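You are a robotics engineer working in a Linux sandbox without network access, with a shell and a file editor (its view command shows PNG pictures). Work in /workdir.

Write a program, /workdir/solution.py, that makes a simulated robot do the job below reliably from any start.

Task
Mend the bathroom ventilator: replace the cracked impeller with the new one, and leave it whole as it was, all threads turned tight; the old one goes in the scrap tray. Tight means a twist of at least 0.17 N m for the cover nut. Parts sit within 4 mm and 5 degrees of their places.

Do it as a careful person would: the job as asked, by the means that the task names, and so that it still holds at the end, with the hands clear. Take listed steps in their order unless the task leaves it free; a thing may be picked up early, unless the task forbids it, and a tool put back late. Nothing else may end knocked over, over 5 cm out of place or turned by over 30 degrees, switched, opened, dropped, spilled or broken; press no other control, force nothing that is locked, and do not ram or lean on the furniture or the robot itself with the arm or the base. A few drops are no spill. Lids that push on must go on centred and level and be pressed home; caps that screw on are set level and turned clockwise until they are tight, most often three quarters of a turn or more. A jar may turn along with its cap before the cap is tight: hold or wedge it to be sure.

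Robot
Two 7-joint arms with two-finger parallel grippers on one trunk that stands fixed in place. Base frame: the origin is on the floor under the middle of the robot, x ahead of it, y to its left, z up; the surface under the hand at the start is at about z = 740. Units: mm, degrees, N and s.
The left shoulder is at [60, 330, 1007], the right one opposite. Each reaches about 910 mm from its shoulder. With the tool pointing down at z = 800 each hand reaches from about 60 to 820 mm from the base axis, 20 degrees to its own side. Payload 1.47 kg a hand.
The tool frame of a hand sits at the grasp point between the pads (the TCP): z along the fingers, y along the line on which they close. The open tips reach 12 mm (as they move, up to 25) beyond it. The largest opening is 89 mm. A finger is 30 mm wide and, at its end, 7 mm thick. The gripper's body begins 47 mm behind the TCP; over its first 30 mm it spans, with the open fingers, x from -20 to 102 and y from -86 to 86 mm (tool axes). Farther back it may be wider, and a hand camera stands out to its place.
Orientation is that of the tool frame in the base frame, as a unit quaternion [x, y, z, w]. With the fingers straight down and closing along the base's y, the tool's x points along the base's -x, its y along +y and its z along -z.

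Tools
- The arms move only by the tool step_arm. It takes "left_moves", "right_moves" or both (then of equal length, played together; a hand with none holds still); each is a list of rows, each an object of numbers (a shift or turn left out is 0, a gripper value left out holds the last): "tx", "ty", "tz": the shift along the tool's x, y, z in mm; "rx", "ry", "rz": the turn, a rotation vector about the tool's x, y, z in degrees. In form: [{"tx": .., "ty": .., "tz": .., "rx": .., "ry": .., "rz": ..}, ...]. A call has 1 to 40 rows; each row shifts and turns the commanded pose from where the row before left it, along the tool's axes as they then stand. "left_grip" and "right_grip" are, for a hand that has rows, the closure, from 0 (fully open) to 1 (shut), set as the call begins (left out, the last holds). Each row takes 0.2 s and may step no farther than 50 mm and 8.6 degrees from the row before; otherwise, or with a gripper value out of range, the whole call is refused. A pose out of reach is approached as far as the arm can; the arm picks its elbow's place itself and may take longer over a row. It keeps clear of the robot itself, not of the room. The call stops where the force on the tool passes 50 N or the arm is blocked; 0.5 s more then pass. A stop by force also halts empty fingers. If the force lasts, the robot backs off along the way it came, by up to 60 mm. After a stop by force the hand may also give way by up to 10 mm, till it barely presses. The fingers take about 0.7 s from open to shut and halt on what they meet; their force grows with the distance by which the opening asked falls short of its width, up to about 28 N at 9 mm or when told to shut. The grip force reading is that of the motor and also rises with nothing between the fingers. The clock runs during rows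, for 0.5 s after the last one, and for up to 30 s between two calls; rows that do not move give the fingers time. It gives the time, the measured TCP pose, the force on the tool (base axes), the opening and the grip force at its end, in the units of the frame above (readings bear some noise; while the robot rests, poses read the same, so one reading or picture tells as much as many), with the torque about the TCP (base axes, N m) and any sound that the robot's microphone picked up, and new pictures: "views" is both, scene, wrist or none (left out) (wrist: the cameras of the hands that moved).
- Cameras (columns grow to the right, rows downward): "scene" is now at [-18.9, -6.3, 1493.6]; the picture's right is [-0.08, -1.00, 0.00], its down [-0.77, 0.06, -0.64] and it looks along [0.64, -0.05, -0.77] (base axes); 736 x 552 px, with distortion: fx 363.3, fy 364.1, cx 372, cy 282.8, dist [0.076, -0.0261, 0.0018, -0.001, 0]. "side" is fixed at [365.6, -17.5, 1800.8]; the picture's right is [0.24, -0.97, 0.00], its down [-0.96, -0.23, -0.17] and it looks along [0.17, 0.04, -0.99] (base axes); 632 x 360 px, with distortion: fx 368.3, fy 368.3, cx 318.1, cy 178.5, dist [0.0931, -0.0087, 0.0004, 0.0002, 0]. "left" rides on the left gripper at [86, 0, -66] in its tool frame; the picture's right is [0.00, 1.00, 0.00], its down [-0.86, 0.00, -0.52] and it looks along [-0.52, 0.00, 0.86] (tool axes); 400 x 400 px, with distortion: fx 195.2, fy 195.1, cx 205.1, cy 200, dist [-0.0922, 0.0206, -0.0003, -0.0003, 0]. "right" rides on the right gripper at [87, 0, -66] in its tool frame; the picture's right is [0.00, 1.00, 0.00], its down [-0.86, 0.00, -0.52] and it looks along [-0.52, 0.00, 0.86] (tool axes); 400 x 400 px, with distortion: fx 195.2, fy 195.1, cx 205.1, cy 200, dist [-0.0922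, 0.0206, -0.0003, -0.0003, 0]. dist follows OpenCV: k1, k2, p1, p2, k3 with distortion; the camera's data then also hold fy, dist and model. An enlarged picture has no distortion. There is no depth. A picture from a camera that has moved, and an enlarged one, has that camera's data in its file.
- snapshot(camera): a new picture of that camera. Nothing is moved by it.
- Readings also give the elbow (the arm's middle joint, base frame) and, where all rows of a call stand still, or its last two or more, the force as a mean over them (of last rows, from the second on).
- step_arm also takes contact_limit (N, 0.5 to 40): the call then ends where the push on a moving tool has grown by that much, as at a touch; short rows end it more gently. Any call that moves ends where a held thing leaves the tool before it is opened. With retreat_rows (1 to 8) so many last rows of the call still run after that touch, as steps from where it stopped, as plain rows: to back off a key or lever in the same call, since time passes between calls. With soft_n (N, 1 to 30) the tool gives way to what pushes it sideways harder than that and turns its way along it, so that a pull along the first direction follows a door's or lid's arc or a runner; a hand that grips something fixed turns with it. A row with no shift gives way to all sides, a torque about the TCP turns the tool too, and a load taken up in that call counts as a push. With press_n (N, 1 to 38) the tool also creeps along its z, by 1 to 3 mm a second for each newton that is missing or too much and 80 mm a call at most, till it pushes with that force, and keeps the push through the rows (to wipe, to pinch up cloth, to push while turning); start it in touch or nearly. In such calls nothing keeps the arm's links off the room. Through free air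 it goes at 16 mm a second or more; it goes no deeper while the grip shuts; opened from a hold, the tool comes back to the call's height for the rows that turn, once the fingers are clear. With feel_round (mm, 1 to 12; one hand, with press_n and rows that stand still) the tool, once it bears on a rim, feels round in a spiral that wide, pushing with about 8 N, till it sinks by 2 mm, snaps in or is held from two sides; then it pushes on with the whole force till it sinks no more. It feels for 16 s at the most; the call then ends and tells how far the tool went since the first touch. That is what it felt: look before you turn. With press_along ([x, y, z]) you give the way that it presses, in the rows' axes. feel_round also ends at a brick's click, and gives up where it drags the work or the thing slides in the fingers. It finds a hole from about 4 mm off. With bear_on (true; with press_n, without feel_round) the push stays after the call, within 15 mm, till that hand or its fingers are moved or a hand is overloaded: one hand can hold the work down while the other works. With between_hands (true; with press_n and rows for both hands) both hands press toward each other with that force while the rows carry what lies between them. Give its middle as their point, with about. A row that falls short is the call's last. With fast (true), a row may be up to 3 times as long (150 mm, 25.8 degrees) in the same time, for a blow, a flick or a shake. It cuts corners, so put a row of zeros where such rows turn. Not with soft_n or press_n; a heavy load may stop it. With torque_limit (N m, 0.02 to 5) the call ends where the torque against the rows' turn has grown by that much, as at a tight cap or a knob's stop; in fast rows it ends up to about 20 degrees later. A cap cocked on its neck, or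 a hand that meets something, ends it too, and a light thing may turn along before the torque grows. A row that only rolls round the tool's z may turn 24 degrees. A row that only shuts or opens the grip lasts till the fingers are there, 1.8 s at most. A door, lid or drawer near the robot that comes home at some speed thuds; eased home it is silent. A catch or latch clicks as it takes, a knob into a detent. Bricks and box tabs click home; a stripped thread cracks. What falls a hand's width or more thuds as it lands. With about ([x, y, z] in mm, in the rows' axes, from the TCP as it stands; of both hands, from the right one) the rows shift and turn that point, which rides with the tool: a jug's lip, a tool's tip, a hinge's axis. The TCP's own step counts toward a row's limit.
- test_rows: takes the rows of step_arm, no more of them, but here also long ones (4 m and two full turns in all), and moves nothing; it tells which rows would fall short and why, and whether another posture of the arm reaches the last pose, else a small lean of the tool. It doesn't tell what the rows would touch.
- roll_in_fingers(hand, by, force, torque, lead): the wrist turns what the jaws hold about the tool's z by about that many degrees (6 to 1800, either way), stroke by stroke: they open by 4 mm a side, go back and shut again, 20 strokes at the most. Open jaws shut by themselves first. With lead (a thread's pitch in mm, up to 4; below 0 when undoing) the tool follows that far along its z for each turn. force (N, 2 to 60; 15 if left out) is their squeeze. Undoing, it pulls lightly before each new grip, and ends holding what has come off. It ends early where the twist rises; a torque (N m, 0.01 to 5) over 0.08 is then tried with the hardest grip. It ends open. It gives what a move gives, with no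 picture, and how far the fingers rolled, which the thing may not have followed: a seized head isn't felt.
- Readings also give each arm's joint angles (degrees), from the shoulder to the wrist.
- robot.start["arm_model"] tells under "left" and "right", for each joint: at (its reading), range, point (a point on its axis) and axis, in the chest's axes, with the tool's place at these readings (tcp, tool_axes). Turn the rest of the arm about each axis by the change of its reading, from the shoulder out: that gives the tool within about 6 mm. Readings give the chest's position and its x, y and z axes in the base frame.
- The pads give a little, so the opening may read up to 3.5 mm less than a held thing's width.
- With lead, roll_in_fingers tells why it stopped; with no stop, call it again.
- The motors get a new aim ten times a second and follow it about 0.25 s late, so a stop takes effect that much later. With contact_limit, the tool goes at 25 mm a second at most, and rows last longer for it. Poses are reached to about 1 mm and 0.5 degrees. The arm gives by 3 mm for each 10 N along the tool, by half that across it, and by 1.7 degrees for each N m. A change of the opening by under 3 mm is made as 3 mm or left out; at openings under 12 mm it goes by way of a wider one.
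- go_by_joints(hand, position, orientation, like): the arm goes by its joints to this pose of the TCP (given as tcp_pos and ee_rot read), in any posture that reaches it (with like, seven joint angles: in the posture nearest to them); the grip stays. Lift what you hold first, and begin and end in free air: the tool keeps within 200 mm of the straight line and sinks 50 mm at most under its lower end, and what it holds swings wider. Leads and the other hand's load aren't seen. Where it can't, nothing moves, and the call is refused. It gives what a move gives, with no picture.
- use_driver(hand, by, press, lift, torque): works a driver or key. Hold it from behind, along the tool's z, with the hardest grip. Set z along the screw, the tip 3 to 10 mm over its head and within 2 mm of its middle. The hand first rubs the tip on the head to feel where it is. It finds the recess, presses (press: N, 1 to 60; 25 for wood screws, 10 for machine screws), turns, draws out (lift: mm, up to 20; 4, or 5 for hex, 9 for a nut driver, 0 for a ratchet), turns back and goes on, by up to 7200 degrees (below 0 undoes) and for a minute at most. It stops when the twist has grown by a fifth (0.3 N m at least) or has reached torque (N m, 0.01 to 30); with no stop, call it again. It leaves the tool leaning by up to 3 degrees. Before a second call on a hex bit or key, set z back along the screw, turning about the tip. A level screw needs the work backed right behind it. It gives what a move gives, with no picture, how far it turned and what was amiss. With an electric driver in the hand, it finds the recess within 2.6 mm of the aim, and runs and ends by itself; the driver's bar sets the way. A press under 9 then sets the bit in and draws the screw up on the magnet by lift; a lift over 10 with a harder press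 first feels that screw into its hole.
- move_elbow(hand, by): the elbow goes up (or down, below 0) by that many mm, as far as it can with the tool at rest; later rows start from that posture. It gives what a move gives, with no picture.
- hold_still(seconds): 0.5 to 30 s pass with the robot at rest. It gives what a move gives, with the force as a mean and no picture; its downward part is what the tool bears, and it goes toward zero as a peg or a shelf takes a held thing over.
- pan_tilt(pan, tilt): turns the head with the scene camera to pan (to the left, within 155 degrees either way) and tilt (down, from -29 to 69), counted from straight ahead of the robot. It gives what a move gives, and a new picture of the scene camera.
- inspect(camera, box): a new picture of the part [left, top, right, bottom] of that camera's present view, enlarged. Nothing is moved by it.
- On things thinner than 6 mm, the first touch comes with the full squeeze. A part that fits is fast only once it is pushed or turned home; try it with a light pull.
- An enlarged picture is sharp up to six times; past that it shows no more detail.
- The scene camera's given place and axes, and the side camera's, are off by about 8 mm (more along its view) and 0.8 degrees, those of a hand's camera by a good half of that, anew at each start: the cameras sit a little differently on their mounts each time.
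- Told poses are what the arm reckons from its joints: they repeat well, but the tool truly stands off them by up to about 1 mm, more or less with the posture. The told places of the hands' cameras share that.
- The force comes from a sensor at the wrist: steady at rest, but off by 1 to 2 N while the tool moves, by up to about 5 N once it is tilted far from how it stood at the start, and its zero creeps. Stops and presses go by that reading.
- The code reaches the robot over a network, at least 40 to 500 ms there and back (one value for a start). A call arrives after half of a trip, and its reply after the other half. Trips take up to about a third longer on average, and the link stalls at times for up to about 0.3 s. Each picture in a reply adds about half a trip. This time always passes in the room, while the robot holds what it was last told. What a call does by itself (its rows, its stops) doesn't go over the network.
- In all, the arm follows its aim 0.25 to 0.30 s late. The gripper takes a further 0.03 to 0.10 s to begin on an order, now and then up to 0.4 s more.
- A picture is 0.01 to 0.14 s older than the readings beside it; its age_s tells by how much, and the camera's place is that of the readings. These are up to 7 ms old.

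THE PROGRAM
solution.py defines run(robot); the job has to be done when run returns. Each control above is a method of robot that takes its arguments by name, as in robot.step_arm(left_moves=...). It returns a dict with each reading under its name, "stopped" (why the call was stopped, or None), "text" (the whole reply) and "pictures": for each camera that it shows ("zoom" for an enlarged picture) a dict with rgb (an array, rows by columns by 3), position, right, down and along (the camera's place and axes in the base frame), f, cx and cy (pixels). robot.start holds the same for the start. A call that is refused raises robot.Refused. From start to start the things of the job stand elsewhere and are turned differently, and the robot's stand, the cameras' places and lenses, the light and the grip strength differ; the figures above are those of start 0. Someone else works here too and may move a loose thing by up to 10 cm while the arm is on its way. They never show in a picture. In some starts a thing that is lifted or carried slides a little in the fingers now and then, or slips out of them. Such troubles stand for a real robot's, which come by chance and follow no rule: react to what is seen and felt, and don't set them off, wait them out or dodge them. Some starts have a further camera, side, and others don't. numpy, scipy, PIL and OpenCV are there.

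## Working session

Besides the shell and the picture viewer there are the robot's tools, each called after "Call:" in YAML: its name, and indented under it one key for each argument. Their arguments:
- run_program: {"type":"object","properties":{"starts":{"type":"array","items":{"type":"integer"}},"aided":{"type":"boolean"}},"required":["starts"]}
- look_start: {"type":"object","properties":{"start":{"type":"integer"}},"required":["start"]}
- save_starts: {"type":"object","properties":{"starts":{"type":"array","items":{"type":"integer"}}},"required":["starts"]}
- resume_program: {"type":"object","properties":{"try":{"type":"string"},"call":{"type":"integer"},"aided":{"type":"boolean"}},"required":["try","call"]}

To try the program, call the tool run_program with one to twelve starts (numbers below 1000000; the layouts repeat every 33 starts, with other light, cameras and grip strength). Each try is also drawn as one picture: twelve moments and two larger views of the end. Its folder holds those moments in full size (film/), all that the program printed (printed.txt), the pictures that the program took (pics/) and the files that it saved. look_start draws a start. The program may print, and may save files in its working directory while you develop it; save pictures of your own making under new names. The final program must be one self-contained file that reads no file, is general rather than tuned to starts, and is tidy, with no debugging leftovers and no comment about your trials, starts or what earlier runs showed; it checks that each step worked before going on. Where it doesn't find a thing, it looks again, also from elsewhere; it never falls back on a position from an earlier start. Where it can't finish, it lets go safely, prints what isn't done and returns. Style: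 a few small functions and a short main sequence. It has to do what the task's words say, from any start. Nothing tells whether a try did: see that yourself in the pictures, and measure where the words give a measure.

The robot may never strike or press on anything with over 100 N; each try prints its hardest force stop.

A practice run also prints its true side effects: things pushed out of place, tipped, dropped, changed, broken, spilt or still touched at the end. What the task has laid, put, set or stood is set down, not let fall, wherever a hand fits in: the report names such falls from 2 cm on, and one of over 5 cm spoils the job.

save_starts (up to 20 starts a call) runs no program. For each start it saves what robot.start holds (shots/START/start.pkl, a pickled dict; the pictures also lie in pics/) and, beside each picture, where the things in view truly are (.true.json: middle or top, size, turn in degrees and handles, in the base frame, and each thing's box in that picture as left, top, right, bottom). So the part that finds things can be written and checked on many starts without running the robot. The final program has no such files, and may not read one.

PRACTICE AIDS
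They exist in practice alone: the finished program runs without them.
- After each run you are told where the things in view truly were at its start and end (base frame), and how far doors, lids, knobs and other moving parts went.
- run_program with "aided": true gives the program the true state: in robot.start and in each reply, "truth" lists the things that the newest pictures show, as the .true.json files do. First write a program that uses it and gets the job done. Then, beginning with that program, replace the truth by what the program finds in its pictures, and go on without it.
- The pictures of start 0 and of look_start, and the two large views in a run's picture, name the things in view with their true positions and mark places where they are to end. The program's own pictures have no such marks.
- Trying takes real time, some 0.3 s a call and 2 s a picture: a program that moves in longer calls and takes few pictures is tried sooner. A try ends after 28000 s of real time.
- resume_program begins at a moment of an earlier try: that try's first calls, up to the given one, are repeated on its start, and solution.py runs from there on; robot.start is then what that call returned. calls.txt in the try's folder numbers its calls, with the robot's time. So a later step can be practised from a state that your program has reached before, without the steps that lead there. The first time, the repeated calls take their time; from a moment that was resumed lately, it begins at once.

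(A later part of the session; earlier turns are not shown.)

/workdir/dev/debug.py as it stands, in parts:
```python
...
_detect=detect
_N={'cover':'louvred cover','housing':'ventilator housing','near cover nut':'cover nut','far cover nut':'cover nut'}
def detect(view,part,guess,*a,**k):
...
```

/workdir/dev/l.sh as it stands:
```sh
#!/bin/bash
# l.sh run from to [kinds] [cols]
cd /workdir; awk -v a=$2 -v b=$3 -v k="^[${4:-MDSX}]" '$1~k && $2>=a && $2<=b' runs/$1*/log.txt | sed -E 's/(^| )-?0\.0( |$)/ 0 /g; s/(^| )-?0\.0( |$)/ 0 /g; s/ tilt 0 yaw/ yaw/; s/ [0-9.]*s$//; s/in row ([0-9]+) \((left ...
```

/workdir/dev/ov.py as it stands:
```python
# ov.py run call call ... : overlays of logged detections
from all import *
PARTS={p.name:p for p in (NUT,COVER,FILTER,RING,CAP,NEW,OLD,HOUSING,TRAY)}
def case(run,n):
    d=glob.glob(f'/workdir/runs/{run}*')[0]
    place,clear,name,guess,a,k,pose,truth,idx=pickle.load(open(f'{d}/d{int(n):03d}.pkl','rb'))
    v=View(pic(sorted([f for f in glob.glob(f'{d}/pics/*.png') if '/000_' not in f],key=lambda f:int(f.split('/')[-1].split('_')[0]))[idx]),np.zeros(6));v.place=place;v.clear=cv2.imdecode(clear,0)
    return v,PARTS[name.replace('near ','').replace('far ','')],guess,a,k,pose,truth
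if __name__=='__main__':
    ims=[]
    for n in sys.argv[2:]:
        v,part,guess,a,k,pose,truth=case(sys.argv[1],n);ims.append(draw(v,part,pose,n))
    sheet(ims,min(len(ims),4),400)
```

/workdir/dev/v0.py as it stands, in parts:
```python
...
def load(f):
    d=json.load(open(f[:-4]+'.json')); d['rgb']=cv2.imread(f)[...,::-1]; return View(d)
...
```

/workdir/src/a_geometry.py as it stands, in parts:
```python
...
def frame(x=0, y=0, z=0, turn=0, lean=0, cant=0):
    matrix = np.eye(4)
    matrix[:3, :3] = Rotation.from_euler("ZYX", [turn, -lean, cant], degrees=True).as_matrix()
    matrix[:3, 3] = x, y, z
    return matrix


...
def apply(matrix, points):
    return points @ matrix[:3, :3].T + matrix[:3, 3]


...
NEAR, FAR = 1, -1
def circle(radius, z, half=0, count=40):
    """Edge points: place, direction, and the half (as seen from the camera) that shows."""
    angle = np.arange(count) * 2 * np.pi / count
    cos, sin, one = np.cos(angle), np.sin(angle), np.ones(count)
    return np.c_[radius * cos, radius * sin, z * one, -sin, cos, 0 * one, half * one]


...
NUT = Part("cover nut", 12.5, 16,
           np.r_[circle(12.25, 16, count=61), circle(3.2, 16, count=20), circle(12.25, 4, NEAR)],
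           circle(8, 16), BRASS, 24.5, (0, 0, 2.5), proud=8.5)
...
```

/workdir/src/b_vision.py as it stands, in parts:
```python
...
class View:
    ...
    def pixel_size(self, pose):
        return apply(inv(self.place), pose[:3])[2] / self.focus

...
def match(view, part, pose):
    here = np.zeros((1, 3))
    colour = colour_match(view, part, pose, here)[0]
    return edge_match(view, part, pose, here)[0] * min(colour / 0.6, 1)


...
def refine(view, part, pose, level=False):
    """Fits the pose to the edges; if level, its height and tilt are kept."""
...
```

```bash
cd /workdir && dev/l.sh 018_start5 19 110 MD 150 | sed -E 's/^M [0-9]+ [0-9]+ l [a-z_]*\///'
```

```text
D 19 cover 0.90 695.1 140.0 809.0 -89.9 0 0 |d 0.1 -0.2 0 0.1 0 0 |free 0.1 0 0.4 -0.1 0 0.1 |true 695 140 836 yaw -90.0 err 0.1 0 0
travel @ 635.4 198.1 897.7 0.3 0 -0.1 |e -0.6 -0.7 0.7 0.3 |F 0 -0.2 0.3 |T -0.01 |w 40.3 
D 21 near cover nut 0.64 635.3 198.8 847.0 0 0 0 |d -0.6 0 0 0 0 0 |free -0.5 0.2 -0.5 0 -0.6 0.6 |true 636 199 855 yaw -90.0 err -0.7 -0.2 0
travel @ 635.6 199.9 866.8 -0.1 0.1 0 |e 0.2 1.1 0.3 -0.1 |F -0.2 0.9 0.4 |T 0.00 |w 40.3 
lower @ 635.1 197.9 846.5 -0.2 0 0 |e -0.2 -0.9 -0.5 -0.2 |F -0.3 0 0.3 |T 0.00 |w 40.3 
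strokes @ 635.3 198.0 846.9 -168.1 0 -0.1 |e 0 -0.9 -0.1 -0.2 |F -0.3 -0.4 -0.2 |T 0.00 |w 36.5 
strokes @ 635.1 199.3 846.8 -167.7 0 -0.2 |e -0.3 0.5 -0.2 0.1 |F -0.7 0.4 0.3 |T 0.02 |w 24.3 
unscrew @ 634.7 199.9 847.6 142.4 -0.3 0 |e -0.7 1.1 -0.3 0.3 |F -1.5 2.6 0.3 |T 0.03 |w 23.9 
strokes @ 635.1 199.5 848.1 -167.9 0 0 |e -0.2 0.7 0.2 -0.1 |F 0.4 0.2 0.3 |T 0.00 |w 36.9 
strokes @ 634.8 199.2 848.0 -167.6 0 0 |e -0.5 0.4 0.1 0.2 |F -0.4 2.6 0.5 |T -0.01 |w 24.7 
unscrew @ 635.0 199.4 849.1 142.7 -0.1 0 |e -0.4 0.6 0.4 0.5 |F -0.7 2.9 -0.2 |T -0.02 |w 24.7 
strokes @ 635.3 198.3 849.0 -167.7 -0.2 -0.1 |e 0 -0.5 0.3 0.1 |F 0.5 0.4 0.5 |T 0.00 |w 36.5 
strokes @ 635.1 199.6 848.5 -167.6 0.3 -0.2 |e -0.2 0.8 -0.2 0.2 |F -0.3 0.8 0.2 |T 0.01 |w 24.7 
unscrew @ 635.2 199.5 849.6 142.7 0.1 0.1 |e -0.1 0.7 0 0.5 |F 0.3 1.1 -2.5 |T -0.03 |w 24.3 
strokes @ 635.4 199.1 850.4 -167.8 0.3 0.3 |e 0.1 0.3 0.8 0 |F 0 0.2 0.3 |T 0.01 |w 36.5 
strokes @ 635.2 199.6 850.0 -167.7 0.2 -0.1 |e -0.2 0.8 0.4 0.1 |F -1.4 2.4 2.3 |T -0.02 |w 23.9 
unscrew @ 635.1 199.3 850.7 142.6 0.2 0.1 |e -0.2 0.5 0.3 0.4 |F 0.4 1.0 -0.3 |T 0.02 |w 23.9 
strokes @ 634.8 198.7 851.5 -167.7 0.2 -0.4 |e -0.6 -0.1 1.1 0.1 |F 0.6 0 -0.1 |T -0.01 |w 36.9 
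strokes @ 634.9 199.6 850.0 -167.8 -0.2 0 |e -0.4 0.8 -0.4 0 |F -2.7 1.2 2.0 |T 0.01 |w 24.7 
unscrew @ 635.1 199.5 850.9 142.6 -0.1 0 |e -0.3 0.7 -0.4 0.4 |F -2.2 3.2 0.7 |T -0.02 |w 24.7 
strokes @ 635.7 198.5 851.0 -167.9 -0.1 0 |e 0.3 -0.3 -0.3 -0.1 |F 0.3 -0.1 0.1 |T 0.00 |w 36.9 
strokes @ 636.0 199.7 851.1 -167.9 -0.2 -0.1 |e 0.7 0.9 -0.2 -0.1 |F 0.3 0.5 0.2 |T 0.01 |w 23.9 
unscrew @ 635.7 198.8 851.9 142.6 -0.3 0 |e 0.3 0 -0.3 0.4 |F 0.8 0.5 -2.6 |T 0.02 |w 23.9 
strokes @ 635.1 200.0 852.3 -168.1 -0.2 0.1 |e -0.2 1.1 0.1 -0.2 |F 0.2 0 0.4 |T 0.01 |w 36.9 
strokes @ 634.9 199.7 852.6 -167.7 0.3 -0.2 |e -0.4 0.9 0.4 0.1 |F -1.6 2.4 1.0 |T -0.01 |w 24.7 
unscrew @ 635.2 199.0 853.4 142.9 0.3 0.2 |e -0.1 0.2 0.4 0.8 |F -1.9 2.8 -0.5 |T 0.00 |w 24.3 
unscrew @ 635.1 198.9 857.5 143.0 0.3 0.1 |e -0.2 0 -1.5 0.9 |F -0.5 1.6 0.4 |T 0.00 |w 24.3 r6 force  w 
strokes @ 636.4 197.5 852.9 -168.4 -0.3 0.1 |e 1.0 -1.3 -0.1 -0.6 |F 0.5 -0.2 0.5 |T 0.00 |w 36.5 
strokes @ 635.4 199.4 853.5 -167.8 0.2 -0.1 |e 0 0.6 0.5 0 |F 0.2 0.3 0.2 |T -0.01 |w 24.7 
unscrew @ 635.9 198.4 853.4 141.9 0 0 |e 0.6 -0.4 0.4 -0.2 |F 1.6 -0.4 0.4 |T -0.39 |w 23.9 
unscrew @ 635.8 198.4 853.4 141.9 0 0 |e 0.5 -0.4 -5.6 -0.2 |F 0.3 -0.4 0.2 |T -0.07 |w 23.9 r3 force  w 
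strokes @ 634.4 200.2 853.1 -167.7 0.1 0 |e -0.9 1.4 0.1 0.1 |F 0.1 0.3 -0.1 |T 0.01 |w 36.9 
strokes @ 634.7 199.3 853.5 -167.5 0 0 |e -0.6 0.5 0.5 0.4 |F -0.2 2.6 0.2 |T -0.02 |w 24.7 
unscrew @ 635.0 198.6 853.1 142.0 0 0 |e -0.3 -0.2 0.1 -0.2 |F -2.0 2.0 0.7 |T -0.35 |w 23.9 
unscrew @ 634.9 198.6 853.1 142.0 0 0 |e -0.4 -0.2 -5.9 -0.2 |F -0.6 0.4 0.1 |T -0.04 |w 23.9 r3 force  w 
strokes @ 635.9 198.5 853.1 -167.3 0 -0.1 |e 0.6 -0.4 0.1 0.6 |F 0.3 0.5 0.2 |T 0.01 |w 36.9 
strokes @ 635.7 199.5 852.9 -167.6 -0.1 -0.1 |e 0.4 0.6 -0.1 0.2 |F 2.5 0.9 0.4 |T 0.02 |w 24.7 
unscrew @ 634.3 199.1 852.4 141.7 0 0.3 |e -1.0 0.3 -0.6 -0.4 |F -2.8 2.2 0.2 |T -0.43 |w 23.9 
unscrew @ 634.3 199.0 852.4 141.6 0 0.4 |e -1.0 0.2 -6.6 -0.6 |F -0.8 0.3 0.2 |T -0.07 |w 23.9 r3 force  w 
strokes @ 635.6 198.9 853.6 -167.4 -0.2 -0.3 |e 0.3 0.1 0.6 0.5 |F 0.4 0.3 0.3 |T 0.00 |w 36.9 
strokes @ 636.1 199.6 852.6 -167.7 -0.1 0.1 |e 0.7 0.7 -0.4 0.1 |F 1.1 1.7 0.1 |T 0.02 |w 24.3 
unscrew @ 635.8 196.6 852.4 141.5 -0.3 0.2 |e 0.5 -2.2 -0.6 -0.7 |F -1.4 -2.1 0 |T -0.40 |w 23.9 
unscrew @ 635.9 196.6 852.4 141.5 -0.5 0.3 |e 0.5 -2.2 -6.6 -0.7 |F -0.1 -1.9 -0.3 |T -0.29 |w 23.9 r3 force  w 
strokes @ 635.1 201.0 853.0 -167.3 -0.2 -0.4 |e -0.2 2.2 0 0.6 |F 0 0.1 -0.2 |T 0.00 |w 36.9 
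strokes @ 635.3 199.0 853.2 -167.6 0.3 0 |e 0 0.2 0.2 0.2 |F 0.1 0.3 0 |T 0.03 |w 24.7 
unscrew @ 635.2 196.9 852.6 141.7 -0.1 0.2 |e -0.2 -1.9 -0.4 -0.4 |F -1.1 -1.9 -0.1 |T -0.34 |w 23.9 
unscrew @ 635.2 197.0 852.6 141.8 -0.2 0.2 |e -0.1 -1.8 -6.4 -0.3 |F -0.2 -2.0 -0.2 |T -0.25 |w 23.9 r3 force  w 
strokes @ 635.9 200.5 853.9 -167.4 0.1 0 |e 0.6 1.7 0.9 0.5 |F 0.3 -0.1 0.1 |T -0.01 |w 36.9 
strokes @ 636.1 198.8 853.2 -167.7 0 0.1 |e 0.8 0 0.2 0.1 |F 2.8 -0.2 0.6 |T 0.01 |w 24.7 
unscrew @ 634.5 197.3 851.8 141.7 0 0.1 |e -0.9 -1.5 -1.2 -0.4 |F -2.6 -1.1 0.2 |T -0.36 |w 23.9 
unscrew @ 634.5 197.3 851.8 141.8 -0.1 0.1 |e -0.8 -1.5 -7.2 -0.3 |F -0.4 -2.0 0.1 |T -0.26 |w 23.9 r2 force  w 
strokes @ 636.3 200.3 853.4 -167.4 0 -0.3 |e 0.9 1.4 0.4 0.5 |F 0.3 0.6 -0.1 |T 0.00 |w 36.9 
strokes @ 635.1 199.0 853.1 -167.8 0 0 |e -0.2 0.2 0.1 0 |F 0 0.6 1.5 |T 0.02 |w 24.7 
unscrew @ 634.7 197.3 852.4 141.7 0 0 |e -0.6 -1.5 -0.6 -0.4 |F -0.1 -1.7 0.1 |T -0.41 |w 23.9 
unscrew @ 634.9 197.7 852.7 142.4 -0.1 0.3 |e -0.4 -1.1 -6.3 0.3 |F -0.1 -2.1 -0.5 |T 0.00 |w 23.9 r3 force  w 
release @ 634.9 198.8 852.6 142.4 0 0.3 |e 0 1.1 -0.1 0 |F -0.3 0.1 0.2 |T -0.01 |w 39.9 
release @ 634.4 197.9 892.0 142.4 -0.1 0.3 |e -0.5 0.2 -0.7 0 |F 0.2 -0.2 -0.6 |T 0.00 |w 39.9 
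travel @ 486.1 290.1 1090.6 -160.7 0 -0.2 |e 0.9 0.1 0.6 -0.3 |F 0.1 0.2 0 |T -0.01 |w 39.9 
travel @ 640.8 139.9 897.9 0.3 -0.1 -0.2 |e 0.6 -0.1 -1.1 0.3 |F 0.7 0.4 0.1 |T 0.00 |w 39.9 
D 79 cover 0.91 693.1 140.2 809.0 -89.0 0 0 |d -2.0 0.2 0 0.8 0 0 |free 0 0 0.2 0 -0.1 0 |true 693 140 836 yaw -89.0 err 0.1 0.2 0
travel @ 632.8 198.2 903.7 0.1 0.3 0.2 |e -0.3 0 0.7 0.1 |F 0.5 -0.2 -0.1 |T 0.01 |w 39.9 
D 81 near cover nut 0.65 633.1 198.4 853.0 0 0 0 |d 0 0.3 0 0 0 0 |free -0.6 0.1 -0.4 0 -1.5 0.4 |true 633 199 861 yaw -78.0 err 0.1 -0.6 0
travel @ 633.3 199.2 872.0 -0.3 -0.1 0 |e 0.3 0.8 -0.5 -0.3 |F 0.3 0.4 0 |T 0.00 |w 39.9 
lower @ 632.6 198.5 853.5 0.2 -0.1 0 |e -0.4 0.1 0.5 0.2 |F 0.3 0.2 0.3 |T 0.00 |w 39.9 
strokes @ 633.2 198.1 853.7 -167.8 -0.1 -0.1 |e 0.2 -0.4 0.7 0.1 |F 0.1 0.1 0 |T 0.00 |w 36.9 
strokes @ 633.2 198.6 853.5 -167.6 -0.1 -0.1 |e 0.2 0.1 0.5 0.3 |F 0.3 -0.1 0 |T 0.00 |w 24.7 
unscrew @ 632.8 198.4 853.5 142.4 0.2 0.4 |e -0.3 0 0.5 0.4 |F 1.0 0.5 0.2 |T 0.00 |w 24.7 
unscrew @ 632.6 198.1 858.8 142.2 0.2 0.4 |e -0.5 -0.3 -0.2 0.1 |F 0.2 0.2 -0.1 |T 0.01 |w 24.7 
lift @ 632.9 198.1 884.8 142.2 0.2 0.4 |e -0.2 -0.3 0.8 0.1 |F 0.6 0.2 -0.1 |T 0.00 |w 24.7 
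lift @ 633.1 199.7 883.5 142.2 0.1 -0.3 |e 0 1.2 -0.5 0.1 |F 0.3 0 -0.2 |T 0.00 |w 24.7 
travel @ 725.0 330.8 783.3 0.1 0.1 -0.2 |e -0.2 -1.2 -0.7 0.1 |F 0 0.5 -0.8 |T 0.01 |w 24.7 
D 91 near cover nut 0.65 723.9 330.0 783.3 0.1 0.1 -0.2 |d -1.0 -0.8 0 0 0 0 |free -2.0 0.1 -1.5 0 -1.1 0.4 |true 724 330 791 yaw 90.0 err -0.1 0 0.3
check_hold @ 725.2 332.2 784.1 0.1 0.2 -0.2 |e 0 0.2 0.1 0.1 |F 0.2 0.3 -0.5 |T 0.00 |w 24.7 
lower @ 725.9 332.1 749.5 -0.5 -0.3 0.3 |e 0.8 0.1 20.5 -0.5 |F 0 0.4 0.7 |T 0.01 |w 24.7 r14 force   
release @ 725.5 332.3 749.2 -0.5 -0.3 0.3 |e -0.4 0.2 -0.3 0 |F 0.4 0 0.3 |T 0.00 |w 40.7 
release @ 725.5 332.4 799.4 -0.5 -0.3 0.3 |e -0.4 0.3 -0.1 0 |F 0.1 -0.1 0.1 |T 0.00 |w 40.7 
travel @ 482.0 289.4 1089.5 -160.5 -0.1 0.1 |e -1.1 -0.8 -0.5 -0.2 |F 0.1 0.3 0 |T 0.00 |w 40.7 
travel @ 639.8 142.0 898.8 0.3 0.2 0.2 |e 1.7 1.8 -0.2 0.3 |F 0.5 0.1 0 |T 0.00 |w 40.7 
D 99 cover 0.95 692.9 140.1 809.0 -89.0 0 0 |d -0.2 0 0 0 0 0 |free 0 0 0.2 0 0 0 |true 693 140 836 yaw -89.0 err -0.1 0.1 0
travel @ 752.8 81.0 897.7 -0.1 -0.2 -0.3 |e -0.1 -1.2 0.7 -0.1 |F -0.2 -0.5 -0.7 |T 0.04 |w 40.7 
D 101 far cover nut 0.60 752.7 81.7 847.0 0 0 0 |d -0.2 -0.5 0 0 0 0 |free -0.7 -0.2 0.1 0 -2.8 -0.7 |true 753 82 855 yaw -89.0 err -0.3 -0.3 0
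travel @ 752.1 82.8 865.8 -0.1 0 0.1 |e -0.6 1.1 -0.7 -0.1 |F -0.2 -0.9 -1.0 |T 0.05 |w 40.7 
lower @ 753.5 81.0 847.8 -0.1 0.1 0.2 |e 0.7 -0.6 0.8 -0.1 |F 0 -0.8 -0.6 |T 0.05 |w 40.7 
strokes @ 753.8 81.1 848.4 -86.9 -0.2 0.4 |e 1.1 -0.6 1.4 0 |F -1.0 0 0.6 |T 0.06 |w 36.9 
strokes @ 753.2 81.1 848.4 -86.9 -0.1 0 |e 0.5 -0.6 1.4 0.1 |F 0.6 -0.4 2.0 |T 0.02 |w 23.9 
unscrew @ 752.8 82.2 848.8 47.5 -0.3 -0.1 |e 0.1 0.5 1.4 0 |F 5.6 -2.1 0.5 |T 0.05 |w 23.9 
strokes @ 751.8 82.5 848.5 -86.9 0.1 0 |e -0.9 0.8 1.1 0 |F -0.7 0.3 0.6 |T 0.05 |w 36.1 
strokes @ 752.2 81.7 848.5 -87.0 0.1 -0.2 |e -0.5 0 1.1 0 |F -6.5 2.8 2.7 |T 0.04 |w 24.7 
unscrew @ 751.9 81.0 848.4 47.6 -0.6 0.3 |e -0.9 -0.7 0.7 0.1 |F -2.3 0.3 1.5 |T 0.09 |w 24.7 
strokes @ 753.4 80.8 848.3 -86.6 -0.1 -0.1 |e 0.7 -0.9 0.5 0.3 |F -0.7 -0.1 0.7 |T 0.04 |w 36.9 
```

```bash
cd /workdir/dev && cat all.py vt.py | head -60; python3 ov.py 018_start13 342 379 333 413 && echo ok
```

```text
from vt import *
exec(open('/workdir/src/c_hand.py').read()+open('/workdir/src/d_job.py').read())
class Fake:
    def __init__(s,n): s.start=pickle.load(open(f'/workdir/shots/{n}/start.pkl','rb'))
    def snapshot(s,camera): return s.start
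import json,glob,sys,time,pickle
exec(open('/workdir/src/a_geometry.py').read()+open('/workdir/src/b_vision.py').read())
np.set_printoptions(precision=2,suppress=True,linewidth=200)
def pic(f):
    d=json.load(open(f[:-4]+'.json')); d['rgb']=cv2.imread(f)[...,::-1]; return d
def draw(v,part,pose,txt='',k=2):
    im=cv2.resize(np.uint8(v.rgb*(.6+.4*v.clear[...,None])+(1-v.clear[...,None])*np.array([0,0,70])),None,fx=k,fy=k,interpolation=cv2.INTER_CUBIC)
    P,n=v.outline(part,pose)
    for u in (v.project(apply(frame(*pose),P))+.5)*k-.5: cv2.circle(im,tuple(np.int32(np.clip(u,-1e4,1e4)*16)),20,(255,0,255),-1,cv2.LINE_AA,4)
    cv2.putText(im,txt,(5,22),0,.7,(255,255,0),2)
    return im
def sheet(ims,cols,w,f='/workdir/pics/s.png'):
    ims=[cv2.resize(i,(w,w),interpolation=cv2.INTER_AREA) for i in ims]
    while len(ims)%cols: ims.append(0*ims[0])
    cv2.imwrite(f,np.vstack([np.hstack(ims[i:i+cols]) for i in range(0,len(ims),cols)])[...,::-1])
m=np.load('/workdir/dev/mount0.npy');M=frame(*m[:3]);M[:3,:3]=Rotation.from_rotvec(m[3:],degrees=True).as_matrix();mount=pose_of(M)
R='/workdir/runs/%03d_start0/pics/%s.png'
CAM=np.eye(4);CAM[:3]=np.c_[[0,1,0],[-.857,0,-.515],[-.515,0,.857],[85.6,.3,-65.7]]
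TCP=frame(z=24,cant=180)
def fingers(width):
    half, rise = width / 2, 12.5 * ((width - 14) / 75) ** 2
    finger = np.r_[grid([-16, 17], [half - 1, half + 10], [rise - 2]),
                   grid([-16, 17], [half - 1, half + 16], [rise + 20]),
                   grid([-16, 22], [half - 1, half + 24], [rise + 45])]
    link = np.r_[finger[-4:], grid([-16, 22], [half, 75], [75])]
    body = grid([-20, 42], [-50, 50], [75])
    return [finger, link, finger * [1, -1, 1], link * [1, -1, 1], body]
def hview(f,w,mount=mount):
    v=View(pic(f),mount);H=v.told@inv(CAM)@inv(TCP)
    return View(pic(f),mount,[apply(H,c) for c in fingers(w)]),H
ok
```

View /workdir/pics/s.png

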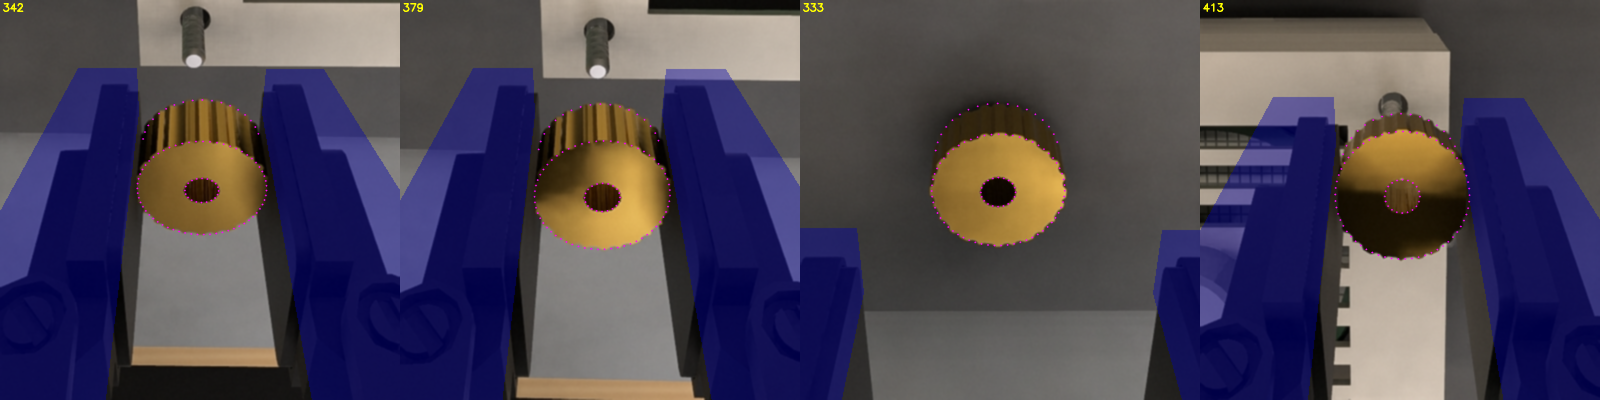

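```bash
cd /workdir/dev && cat > t6.py <<'E'
from ov import *
import re
N={'cover':'louvred cover','housing':'ventilator housing'}
def cases(runs,name):
    for run in runs:
        d=glob.glob(f'/workdir/runs/{run}*')[0]
        for f in sorted(glob.glob(d+'/d[0-9]*.pkl')):
            if name not in pickle.load(open(f,'rb'))[2] or (name=='cover' and 'nut' in pickle.load(open(f,'rb'))[2]): continue
            n=int(f[-7:-4]);v,part,guess,a,k,pose,truth=case(run,n)
            T=[x for x in truth if x['name']==N.get(part.name,part.name)]
            if a!=(18,) or not T: continue
            x=min(T,key=lambda x:norm(np.array(x['centre'])-pose[:3]))
            if norm(np.array(x['centre'])[:2]-pose[:2])>8: continue
            yield run,n,v,part,guess,pose,x
if __name__=='__main__':
  C=list(cases(['015','017','018_start13','018_start5'],'nut'))
  for r,rl,zl,rh in [(12.25,12.25,4,3.2),(12.1,12.1,4,3.2),(12.1,12.1,4.3,3.2),(12.15,12.15,3.7,3.2),(12.1,12.1,4,3.25),(12.1,12.1,4,3.15)]:
    P=replace(NUT,edges=np.r_[circle(r, 16, count=61), circle(rh, 16, count=20), circle(rl, zl, NEAR)])
    E={0:[],1:[]}
    for run,n,v,part,guess,pose,x in C:
        f=refine(v,P,refine(v,P,pose));mid=apply(frame(*f),np.array([0,0,8.]));e=frame(turn=-f[3])[:3,:3]@(mid-x['centre'])
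        E[int(v.pixel_size(f)*v.focus<140)].append([*e,*(f-guess)[4:],match(v,P,f)])
    print(r,rl,zl,rh,*['\n   %d '%len(E[k])+str(np.mean(E[k],0))+str(np.std(E[k],0)) for k in E])
E
python3 t6.py
```

```text
Traceback (most recent call last):
  File "/workdir/dev/t6.py", line 16, in <module>
    C=list(cases(['015','017','018_start13','018_start5'],'nut'))
  File "/workdir/dev/t6.py", line 9, in cases
    n=int(f[-7:-4]);v,part,guess,a,k,pose,truth=case(run,n)
                                                ~~~~^^^^^^^
  File "/workdir/dev/ov.py", line 6, in case
    place,clear,name,guess,a,k,pose,truth,idx=pickle.load(open(f'{d}/d{int(n):03d}.pkl','rb'))
    ^^^^^^^^^^^^^^^^^^^^^^^^^^^^^^^^^^^^^^^^^
ValueError: not enough values to unpack (expected 9, got 8)
```

```bash
cd /workdir/dev && sed -i "s/'015',//" t6.py && python3 t6.py
```

```text
12.25 12.25 4 3.2 
   29 [-0.27 -0.35 -0.01 -0.97  0.16  0.61][0.78 0.33 1.02 1.1  1.18 0.03] 
   17 [-1.88 -0.56 -1.11 -0.73  0.59  0.68][0.96 0.46 0.54 1.54 0.68 0.08]
12.1 12.1 4 3.2 
   29 [ 0.22 -0.33  1.16 -1.03  0.19  0.62][0.59 0.35 1.32 1.25 1.42 0.03] 
   17 [-1.1  -0.55 -0.25 -0.7   0.5   0.68][0.82 0.46 0.68 1.33 0.54 0.07]
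12.1 12.1 4.3 3.2 
   29 [ 0.47 -0.28  1.57 -0.64  0.21  0.62][0.48 0.36 1.13 1.16 1.23 0.03] 
   17 [-0.76 -0.56  0.04 -0.38  0.39  0.69][0.73 0.47 0.65 1.32 0.58 0.07]
12.15 12.15 3.7 3.2 
   29 [-0.16 -0.38  0.39 -1.43  0.14  0.62][0.85 0.34 1.38 1.17 1.35 0.03] 
   17 [-1.62 -0.54 -0.74 -1.    0.62  0.68][0.94 0.48 0.65 1.48 0.6  0.06]
12.1 12.1 4 3.25 
   29 [ 0.14 -0.36  0.9  -0.79  0.07  0.62][0.62 0.37 1.32 1.33 1.35 0.03] 
   17 [-1.17 -0.55 -0.35 -0.53  0.46  0.68][0.83 0.45 0.64 1.31 0.56 0.07]
12.1 12.1 4 3.15 
   29 [ 0.3  -0.26  1.5  -1.25  0.18  0.61][0.49 0.33 1.21 1.15 1.28 0.03] 
   17 [-1.12 -0.55 -0.26 -0.95  0.69  0.68][0.84 0.46 0.63 1.75 0.71 0.07]
```

```bash
cd /workdir && dev/l.sh 018_start5 440 464 MD 130 | sed -E 's/^M [0-9]+ [0-9]+ l [a-z_]*\///' | grep -v "w 3[67]"; echo; dev/l.sh 018_start5 465 546 MD 130 | sed -E 's/^M [0-9]+ [0-9]+ l [a-z_]*\///' | grep -v "w 3[67]" | sed -n '2p;4p;7,12p;42,70p'; echo;  dev/l.sh 018_start13 520 546 MD 130 | sed -E 's/^M [0-9]+ [0-9]+ l [a-z_]*\///' | grep -v "w 3[67]"; dev/l.sh 018_start13 450 459 MD 130 | sed -E 's/^M [0-9]+ [0-9]+ l [a-z_]*\///' | grep -v "w 3[67]"
```

```text
M 440 878 l tighten @ 632.7 197.0 848.0 -168.6 -0.1 0.1 |e 0 -0.1 0.2 -0.6 |F -0.9 3.2 2.2 |T 0.01 |w 24.7 
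strokes @ 632.6 196.4 846.2 141.6 0.4 0 |e -0.1 -0.6 -1.6 -0.4 |F 2.3 -1.7 -0.3 |T -0.02 |w 23.9 
M 443 885 l tighten @ 632.1 196.9 846.2 0.1 0 0.1 |e -0.6 -0.2 -0.8 168.2 |F -1.5 0.4 0 |T -0.01 |w 23.9 r7 torque grew by the amo
strokes @ 632.1 196.7 846.8 141.6 0 -0.1 |e -0.5 -0.4 -0.2 -0.4 |F -3.0 -0.3 -0.1 |T 0.02 |w 23.6 
M 446 891 l tighten @ 632.2 196.6 846.7 111.6 0.1 0.1 |e -0.5 -0.4 -0.3 -0.3 |F -3.1 0 -0.2 |T 0.00 |w 23.6 
strokes @ 632.2 196.9 847.5 141.7 0 0 |e -0.5 -0.1 0.5 -0.2 |F -0.6 0 -0.2 |T 0.02 |w 24.3 
M 449 896 l tighten @ 632.2 196.9 847.4 111.8 0.1 0.1 |e -0.5 -0.1 0.4 -0.2 |F -0.2 0 0 |T 0.00 |w 24.3 
strokes @ 632.5 196.7 847.4 142.1 -0.1 0 |e -0.2 -0.3 0.4 0.2 |F -0.5 -2.1 2.4 |T -0.03 |w 24.7 
M 452 901 l tighten @ 632.3 196.6 847.3 112.3 -0.1 -0.1 |e -0.3 -0.4 0.3 0.4 |F 0.1 -1.2 2.9 |T 0.03 |w 24.7 
strokes @ 632.2 197.2 847.0 142.1 0.1 0.1 |e -0.4 0.2 0 0.2 |F -3.1 0 0.2 |T 0.00 |w 24.7 
M 455 906 l tighten @ 632.3 197.2 847.0 112.0 0.2 0.1 |e -0.4 0.1 0 0.1 |F -3.8 0 0.4 |T 0.03 |w 24.7 
strokes @ 632.7 196.9 846.6 141.8 0.3 0 |e 0.1 -0.1 -0.4 -0.1 |F -1.1 -0.2 -0.2 |T 0.01 |w 24.7 
M 458 911 l tighten @ 632.0 196.0 846.5 78.3 0.2 0 |e -0.7 -1.0 -0.5 246.4 |F 0.3 -1.4 -0.2 |T -0.24 |w 24.3 r5 torque grew by the
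strokes @ 632.6 196.7 847.1 142.1 0 0 |e -0.1 -0.3 0.1 0.2 |F 0.4 0.4 2.2 |T 0.07 |w 23.6 
M 461 914 l tighten @ 632.4 196.9 846.9 138.3 0 0 |e -0.3 -0.1 -0.1 26.3 |F -0.4 0.7 0.8 |T -0.07 |w 23.9 r3 torque grew by the am
release @ 632.4 196.9 846.8 138.3 0 0 |e 0 0 -0.1 0 |F -0.2 0.1 -0.3 |T 0.00 |w 39.9 
release @ 632.4 197.2 897.4 138.3 -0.1 0 |e 0 0.3 0.5 0 |F -0.2 -0.2 -0.5 |T 0.00 |w 39.9 
D 464 near cover nut 0.63 633.1 197.2 847.0 0 0 0 |d 0.4 0.2 0 0 0 0 |free 0.5 -0.5 -0.3 0 0.7 -1.9 |true 632 197 855 yaw 69.0 err

D 466 cover 0.89 692.0 138.5 809.0 -89.3 0 0 |d -2.3 -0.5 0 0 0 0 |free 0 0 -0.1 0 -0.1 0 |true 692 138 836 yaw -89.0 err 0 0.5 0
D 468 far cover nut 0.59 751.6 80.7 853.0 0 0 0 |d -0.2 0.4 0 0 0 0 |free 0.1 0 1.9 0 -2.2 0.2 |true 752 81 861 yaw -13.0 err -0.4
strokes @ 751.4 79.8 853.5 47.8 -0.5 -0.1 |e -0.2 -0.8 0.5 -0.1 |F 0 -3.2 -0.7 |T 0.05 |w 24.7 
M 473 935 l tighten @ 751.9 82.6 853.1 -87.7 0 -0.3 |e 0.3 2.0 0.5 -0.2 |F -1.2 2.5 2.0 |T 0.09 |w 24.7 
strokes @ 751.3 80.0 852.9 47.7 0.1 0.1 |e -0.3 -0.7 0.3 -0.2 |F -2.1 -1.5 -1.3 |T 0.04 |w 24.7 
M 476 945 l tighten @ 752.4 81.6 852.7 -87.7 -0.4 0.1 |e 0.9 1.0 0.5 -0.2 |F -1.9 2.8 0 |T 0.09 |w 24.7 
strokes @ 752.5 80.6 852.0 47.7 0.3 0 |e 0.9 -0.1 -0.2 -0.1 |F 3.9 -2.5 -0.8 |T 0.03 |w 24.3 
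M 479 955 l tighten @ 751.6 79.8 851.7 -87.7 0.3 0 |e 0 -0.8 -0.1 -0.2 |F -2.1 0.4 2.6 |T 0.04 |w 24.3 
M 524 1084 l tighten @ 751.7 75.5 846.9 17.3 0.1 -0.1 |e 0.1 -5.1 -0.1 -0.5 |F 3.0 -6.1 -1.1 |T 0.05 |w 23.9 
strokes @ 750.7 79.5 847.5 48.1 -0.4 0.2 |e -0.8 -1.1 0.5 0.2 |F -0.9 -0.6 1.7 |T 0.06 |w 23.9 
M 527 1090 l tighten @ 751.7 75.0 847.7 17.9 0 -0.1 |e 0.1 -5.6 0.7 0 |F 3.5 -6.2 -0.6 |T 0.04 |w 23.9 
strokes @ 750.3 80.1 846.9 47.6 -0.3 0.1 |e -1.2 -0.6 -0.1 -0.3 |F 1.2 -2.8 -1.3 |T 0.06 |w 24.3 
M 530 1096 l tighten @ 751.9 77.1 846.9 17.6 0 -0.3 |e 0.3 -3.6 -0.1 -0.2 |F 3.9 -5.6 -1.0 |T 0.06 |w 24.3 
strokes @ 750.4 82.3 847.5 47.8 -0.1 0.5 |e -1.2 1.6 0.5 -0.1 |F -6.7 3.1 0.1 |T 0.03 |w 24.3 
M 533 1104 l tighten @ 749.0 76.9 846.8 -87.7 0 -0.1 |e -2.6 -3.7 -0.2 -0.2 |F -5.1 -2.6 0 |T 0.12 |w 24.3 
strokes @ 750.7 84.2 849.2 48.0 0.1 0.3 |e -0.8 3.5 2.2 0.1 |F -7.6 6.3 3.4 |T 0.17 |w 23.6 
M 536 1114 l tighten @ 753.0 82.8 848.7 -87.6 0 -0.1 |e 1.4 2.2 1.7 0 |F -1.9 4.7 1.3 |T 0.12 |w 23.6 
strokes @ 751.7 78.4 847.9 47.6 -0.3 -0.4 |e 0.2 -2.3 0.9 -0.3 |F -1.6 -2.9 -0.8 |T 0.04 |w 24.7 
M 539 1123 l tighten @ 751.3 78.9 847.3 -44.0 0.1 -0.2 |e -0.2 -1.8 0.3 43.6 |F -0.8 -2.2 -0.5 |T 0.12 |w 23.9 r13 torque grew by 
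strokes @ 751.9 79.2 848.1 47.6 0.1 -0.2 |e 0.3 -1.4 1.1 -0.3 |F -0.1 -3.1 -0.1 |T -0.01 |w 24.7 
M 542 1130 l tighten @ 753.4 78.9 847.9 24.1 0.2 -0.3 |e 1.8 -1.8 0.9 6.2 |F -0.3 -2.1 -0.6 |T -0.02 |w 23.9 r8 torque grew by the
release @ 753.3 79.1 847.8 24.2 0.1 -0.3 |e -0.1 0.2 -0.1 0.1 |F -0.2 -0.7 -1.2 |T 0.04 |w 39.9 
release @ 752.8 78.7 897.1 24.2 0.1 -0.3 |e -0.6 -0.2 -0.8 0.1 |F -0.1 -0.8 -1.2 |T 0.04 |w 39.9 
D 545 far cover nut 0.58 748.8 76.4 847.0 0 0 0 |d -2.8 -4.3 0 0 0 0 |free 0 -0.3 1.3 0 -1.4 -1.7 |true 749 77 855 yaw -46.0 err -
release @ 753.2 78.6 897.7 24.2 0.2 -0.3 |e -0.2 -0.3 -0.2 0.1 |F -0.2 -1.1 -1.2 |T 0.06 |w 55.9 

strokes @ 754.7 32.4 847.8 30.0 0.3 -0.1 |e 1.4 1.1 -0.1 -0.4 |F 0.4 0 0.4 |T 0.03 |w 35.9 
strokes @ 753.7 31.3 847.2 30.5 -0.1 0.1 |e 0.4 0 -0.8 0.2 |F 1.6 0.8 0.1 |T 0.02 |w 24.2 
M 522 1155 l tighten @ 753.1 30.0 847.0 -56.8 0.1 0.1 |e -0.2 -1.3 -0.6 20.1 |F 0.6 1.4 -0.2 |T -0.01 |w 24.2 r12 torque grew by t
strokes @ 753.8 31.7 848.1 30.3 -0.1 -0.3 |e 0.5 0.4 0.4 -0.1 |F -0.4 -0.3 -0.3 |T 0.01 |w 35.9 
strokes @ 753.8 30.9 848.0 30.1 0.1 0 |e 0.5 -0.4 0.4 -0.2 |F 2.5 -0.9 0 |T -0.02 |w 25.0 
M 525 1162 l tighten @ 753.9 30.3 848.0 0.5 0.2 0.1 |e 0.6 -1.0 0.4 0.2 |F 3.8 -1.4 -0.2 |T 0.03 |w 25.0 
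strokes @ 752.5 30.5 847.9 30.5 0 0.1 |e -0.8 -0.8 0.6 0.2 |F -1.3 -0.4 2.6 |T 0.00 |w 24.6 
M 528 1169 l tighten @ 752.6 30.3 848.0 0.5 -0.1 0 |e -0.7 -1.0 0.6 0.1 |F 1.0 -2.8 2.5 |T 0.02 |w 24.6 
strokes @ 753.3 30.7 847.0 30.4 0 0.1 |e 0 -0.6 0 0.1 |F 1.1 1.0 -0.2 |T 0.00 |w 23.8 
M 531 1176 l tighten @ 752.4 29.4 846.9 0.6 -0.1 -0.1 |e -0.9 -1.9 -0.2 0.2 |F 0.8 0.5 0.1 |T 0.07 |w 23.8 
strokes @ 753.3 30.2 848.3 30.3 -0.2 -0.1 |e 0 -1.1 1.3 0 |F -0.1 0.1 0.1 |T 0.00 |w 35.9 
strokes @ 753.3 30.5 847.3 30.3 -0.1 -0.1 |e 0 -0.8 0.3 0 |F 1.3 -2.5 1.2 |T 0.03 |w 24.6 
M 534 1184 l tighten @ 753.6 29.6 847.0 0.3 0.1 -0.2 |e 0.3 -1.8 0 0 |F 1.4 -2.7 1.5 |T 0.01 |w 24.6 
strokes @ 753.4 30.5 847.0 30.1 -0.1 -0.2 |e 0.1 -0.8 0 -0.3 |F 1.8 -2.4 1.1 |T 0.03 |w 25.0 
M 537 1190 l tighten @ 752.7 28.8 846.8 -23.5 0 -0.1 |e -0.6 -2.5 -0.2 53.4 |F 0.1 -1.6 1.0 |T -0.09 |w 25.0 r7 torque grew by the
strokes @ 754.2 30.9 846.9 30.3 0.1 -0.4 |e 0.9 -0.4 -0.1 0 |F 2.4 -2.6 0.1 |T 0.08 |w 24.2 
M 540 1198 l tighten @ 753.9 28.9 846.9 0.3 0.1 -0.5 |e 0.6 -2.4 -0.1 -0.1 |F 3.0 -4.2 0.8 |T 0.21 |w 24.6 
strokes @ 753.7 30.6 846.9 30.1 0.1 0.1 |e 0.4 -0.7 -0.1 -0.2 |F 1.3 -2.3 0.6 |T 0.02 |w 25.0 
M 543 1205 l tighten @ 753.1 28.8 847.0 5.3 0.1 -0.2 |e -0.2 -2.5 0 5.0 |F -0.2 0.7 1.7 |T -0.18 |w 23.8 r9 torque grew by the amo
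release @ 753.0 29.0 846.8 5.6 0.1 0 |e -0.1 0.1 -0.2 0.3 |F -0.2 0.3 -0.3 |T -0.01 |w 40.2 
release @ 752.8 29.0 896.2 5.6 0.1 0 |e -0.3 0.1 -0.8 0.3 |F -0.5 -0.1 -0.4 |T 0.01 |w 40.2 
D 546 far cover nut 0.61 749.5 28.3 847.0 0 0 0 |d -3.8 -3.1 0 0 0 0 |free -0.2 -0.3 -1.0 0 0.2 -0.9 |true 750 29 855 yaw -103.0 e
M 450 948 l tighten @ 634.1 147.7 848.3 -173.1 0.1 0 |e 0.4 0.1 0.3 -0.5 |F 0.6 -1.8 2.4 |T 0.04 |w 24.2 
strokes @ 633.2 147.8 847.6 137.4 0.1 0.3 |e -0.6 0.2 -0.4 0.1 |F -2.7 0.9 1.2 |T 0.01 |w 25.0 
M 453 957 l tighten @ 633.6 147.8 847.0 -171.2 0.1 -0.1 |e -0.1 0.2 -0.1 1.5 |F 0.3 0.4 0.2 |T -0.11 |w 24.6 r13 torque grew by th
strokes @ 633.7 147.6 847.5 137.3 0.1 0 |e -0.1 0 0.4 -0.1 |F 0 -1.2 1.4 |T 0.02 |w 25.0 
M 456 965 l tighten @ 633.6 147.9 847.1 119.5 -0.1 0.1 |e -0.2 0.2 0 12.1 |F -0.4 -0.4 0.6 |T -0.16 |w 24.2 r6 torque grew by the 
release @ 633.6 148.0 847.1 119.7 -0.1 0.1 |e 0 0.1 0 0.3 |F 0 0.4 0.7 |T 0.01 |w 39.8 
release @ 633.3 148.4 896.7 119.7 -0.1 -0.1 |e -0.2 0.5 -0.4 0.3 |F 0.2 0.1 0.4 |T 0.01 |w 39.8 
D 459 near cover nut 0.59 634.5 147.6 847.0 0 0 0 |d 0.8 -0.1 0 0 0 0 |free 0.1 -0.3 -0.3 0 -0.1 -0.8 |true 633 148 855 yaw 13.0 e
```

```bash
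cd /workdir && dev/l.sh 018_start5 492 525 MD 130 | sed -E 's/^M ([0-9]+) [0-9]+ l [a-z_/]* @ [0-9.]+ [0-9.]+/\1/'
```

```text
492 849.3 47.7 0 0 |e 0.4 -0.2 -1.1 -0.2 |F 0.2 -1.1 -1.0 |T 0.05 |w 36.9 
493 849.5 47.8 -0.1 0 |e 0 -0.8 -0.9 0 |F 2.1 -2.6 -1.2 |T 0.01 |w 23.9 
494 849.4 18.0 -0.1 0 |e 0 -1.6 -1.0 0.2 |F 1.3 -3.2 -0.9 |T 0.05 |w 23.9 
495 850.6 47.7 -0.1 0.2 |e -0.1 0.2 0.6 -0.1 |F 0.4 -1.0 -1.2 |T 0.06 |w 36.1 
496 850.6 47.8 0 -0.1 |e 0.2 -0.6 0.6 0 |F 0.8 -0.5 0.7 |T 0.07 |w 23.9 
497 850.5 17.9 0.4 0 |e 0.6 -1.1 0.5 0.1 |F 3.7 -2.0 0.1 |T 0.06 |w 23.9 
498 849.6 47.9 0.1 0.1 |e 0.1 -0.6 0 0 |F 0.5 -0.5 -1.0 |T 0.04 |w 36.1 
499 849.8 47.9 0.1 0 |e 0.1 -0.6 0.2 0 |F -0.1 -1.1 -0.9 |T 0.07 |w 24.7 
500 849.5 -87.9 -0.1 0 |e -1.2 -3.7 0.2 -0.3 |F -5.9 -1.8 2.3 |T 0.06 |w 24.3 
501 850.0 48.0 0.4 -0.1 |e 0.2 0.1 0.7 0.1 |F -0.2 -0.8 -1.2 |T 0.03 |w 36.5 
502 849.3 47.9 -0.4 0 |e 0 -0.6 0.1 0 |F -0.7 -0.5 0.8 |T 0.03 |w 24.7 
503 849.2 -88.0 0.6 -0.3 |e -1.6 -4.2 0.3 -0.5 |F -4.1 -3.0 3.2 |T 0.09 |w 24.7 
504 849.2 48.2 -0.2 -0.1 |e 0.7 -0.1 0.3 0.3 |F 0.3 -1.3 -1.4 |T 0.08 |w 36.9 
505 848.8 47.6 -0.2 0 |e 0.6 0.3 -0.1 -0.3 |F 0.4 0 -0.2 |T 0.08 |w 24.7 
506 848.3 -88.4 0.1 -0.2 |e -2.0 -5.3 -0.2 -0.9 |F -2.1 -3.3 2.2 |T 0.08 |w 24.7 
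507 848.3 47.8 -0.2 0 |e 0.5 -0.6 -0.2 -0.1 |F 0.7 -1.0 -1.2 |T 0.06 |w 36.9 
508 847.3 47.7 0 0.4 |e -0.2 -0.3 -1.2 -0.2 |F -0.9 -2.2 -1.2 |T 0.06 |w 23.9 
509 846.9 -87.6 -0.3 0.2 |e 1.4 -0.7 -1.2 0 |F 2.1 -2.4 0 |T 0.09 |w 23.9 
510 847.2 47.8 0.2 0.4 |e 0.5 0.2 -0.9 -0.1 |F 0.2 -0.9 -1.1 |T 0.04 |w 36.1 
511 847.8 47.7 -0.1 0.2 |e 0 0.7 -0.3 -0.1 |F -0.3 0.6 -1.1 |T 0.06 |w 24.3 
512 847.8 -87.7 -0.1 -0.2 |e -0.2 -1.0 0 -0.2 |F -1.1 0.6 0.2 |T 0.06 |w 23.9 
513 847.5 47.9 0.2 -0.2 |e -1.0 -0.4 -0.2 0.1 |F 0.1 -1.2 -1.2 |T 0.06 |w 36.1 
514 848.8 47.8 -0.4 -0.1 |e 0.7 -1.5 1.1 -0.1 |F 1.1 -3.6 -1.0 |T 0.06 |w 24.7 
515 848.4 -87.8 0.7 -0.4 |e 0 -3.4 1.1 -0.2 |F -2.3 -3.5 2.1 |T 0.09 |w 24.7 
516 848.7 47.7 -0.1 -0.1 |e 2.0 0.4 1.3 -0.2 |F 0.3 -0.9 -1.1 |T 0.05 |w 36.9 
517 846.9 47.7 -0.2 -0.2 |e 0.2 -1.8 -0.5 -0.2 |F 4.9 -3.0 -0.7 |T 0.00 |w 24.7 
518 846.9 -55.9 -0.2 0 |e -1.3 -4.6 -0.1 31.6 |F -0.4 0.1 0 |T 0.05 |w 24.7 r13 torque grew by the a
519 848.0 47.7 -0.1 -0.4 |e 0.7 0.6 1.0 -0.1 |F -0.1 -0.6 -1.4 |T 0.02 |w 36.9 
520 847.8 48.0 0 0.2 |e 0.4 -0.8 0.8 0.1 |F 3.5 -1.6 -0.2 |T 0.01 |w 24.7 
521 847.9 17.7 0 0 |e 0.6 -3.7 0.9 -0.2 |F 3.5 -4.9 -1.0 |T 0.04 |w 24.7 
522 846.7 48.0 0 0.1 |e -0.4 0.2 -0.3 0.1 |F 0.1 -0.6 -1.2 |T 0.03 |w 36.9 
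523 847.0 48.0 0.1 0 |e -0.1 -0.8 0 0.1 |F -0.9 -0.5 -1.4 |T 0.05 |w 24.3 
524 846.9 17.3 0.1 -0.1 |e 0.1 -5.1 -0.1 -0.5 |F 3.0 -6.1 -1.1 |T 0.05 |w 23.9 
525 847.7 47.7 0.1 -0.1 |e 0.9 -0.4 0.7 -0.2 |F 0.2 -1.1 -0.6 |T 0.05 |w 36.1 
```

```bash
cd /workdir && python3 - <<'E'
import json,glob,numpy as np
for s in range(20):
    T={}
    for f in glob.glob(f'shots/{s}/pics/*.true.json'):
        d=json.load(open(f)); d=d if isinstance(d,list) else d.get('things',d)
        for x in d: T[x['name']]=x
    v=np.array(T['louvred cover']['centre'][:2]);o=[]
    for n,x in T.items():
        if 'letter' in n or n in('louvred cover','cover nut','dust filter','inlet ring','ventilator housing','scrap') or 'centre' not in x: continue
        o.append('%s %s'%(n[:12],(np.array(x['centre'][:2])-v).astype(int).tolist()))
    print(s,v.astype(int),'; '.join(sorted(o)))
E
```

```text
0 [645  90] new impeller [-184, -137]
1 [645  90] new impeller [-55, 145]; scrap tray [-90, -340]
2 [645  90] new impeller [-42, 142]; scrap tray [-95, -226]; work board [-30, 0]
3 [695 140] new impeller [-270, -19]
4 [645  90] new impeller [-179, -154]
5 [695 140] new impeller [-202, -29]; scrap tray [-90, -340]
6 [695 140] new impeller [-177, -75]; scrap tray [-90, -340]
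7 [695 140] new impeller [-193, -128]
8 [695 140] new impeller [-160, -71]; scrap tray [-90, -340]
9 [645  40] new impeller [-174, 41]; scrap tray [-90, -340]
10 [645  40] new impeller [-145, -158]
11 [695 140] new impeller [-165, -82]; scrap tray [-90, -340]
12 [645  90] new impeller [-201, -62]
13 [695  90] new impeller [-175, -127]; scrap tray [-90, -340]
14 [645 140] new impeller [-168, -52]
15 [695 140] new impeller [-150, 31]
16 [695 140] new impeller [-144, -1]
17 [645 140] new impeller [-202, -52]; scrap tray [-90, -340]
18 [645  90] new impeller [-253, -8]; scrap tray [-156, -256]; work board [-30, 0]
19 [695 140] new impeller [-171, -93]; scrap tray [-90, -340]; work board [-30, 0]
```

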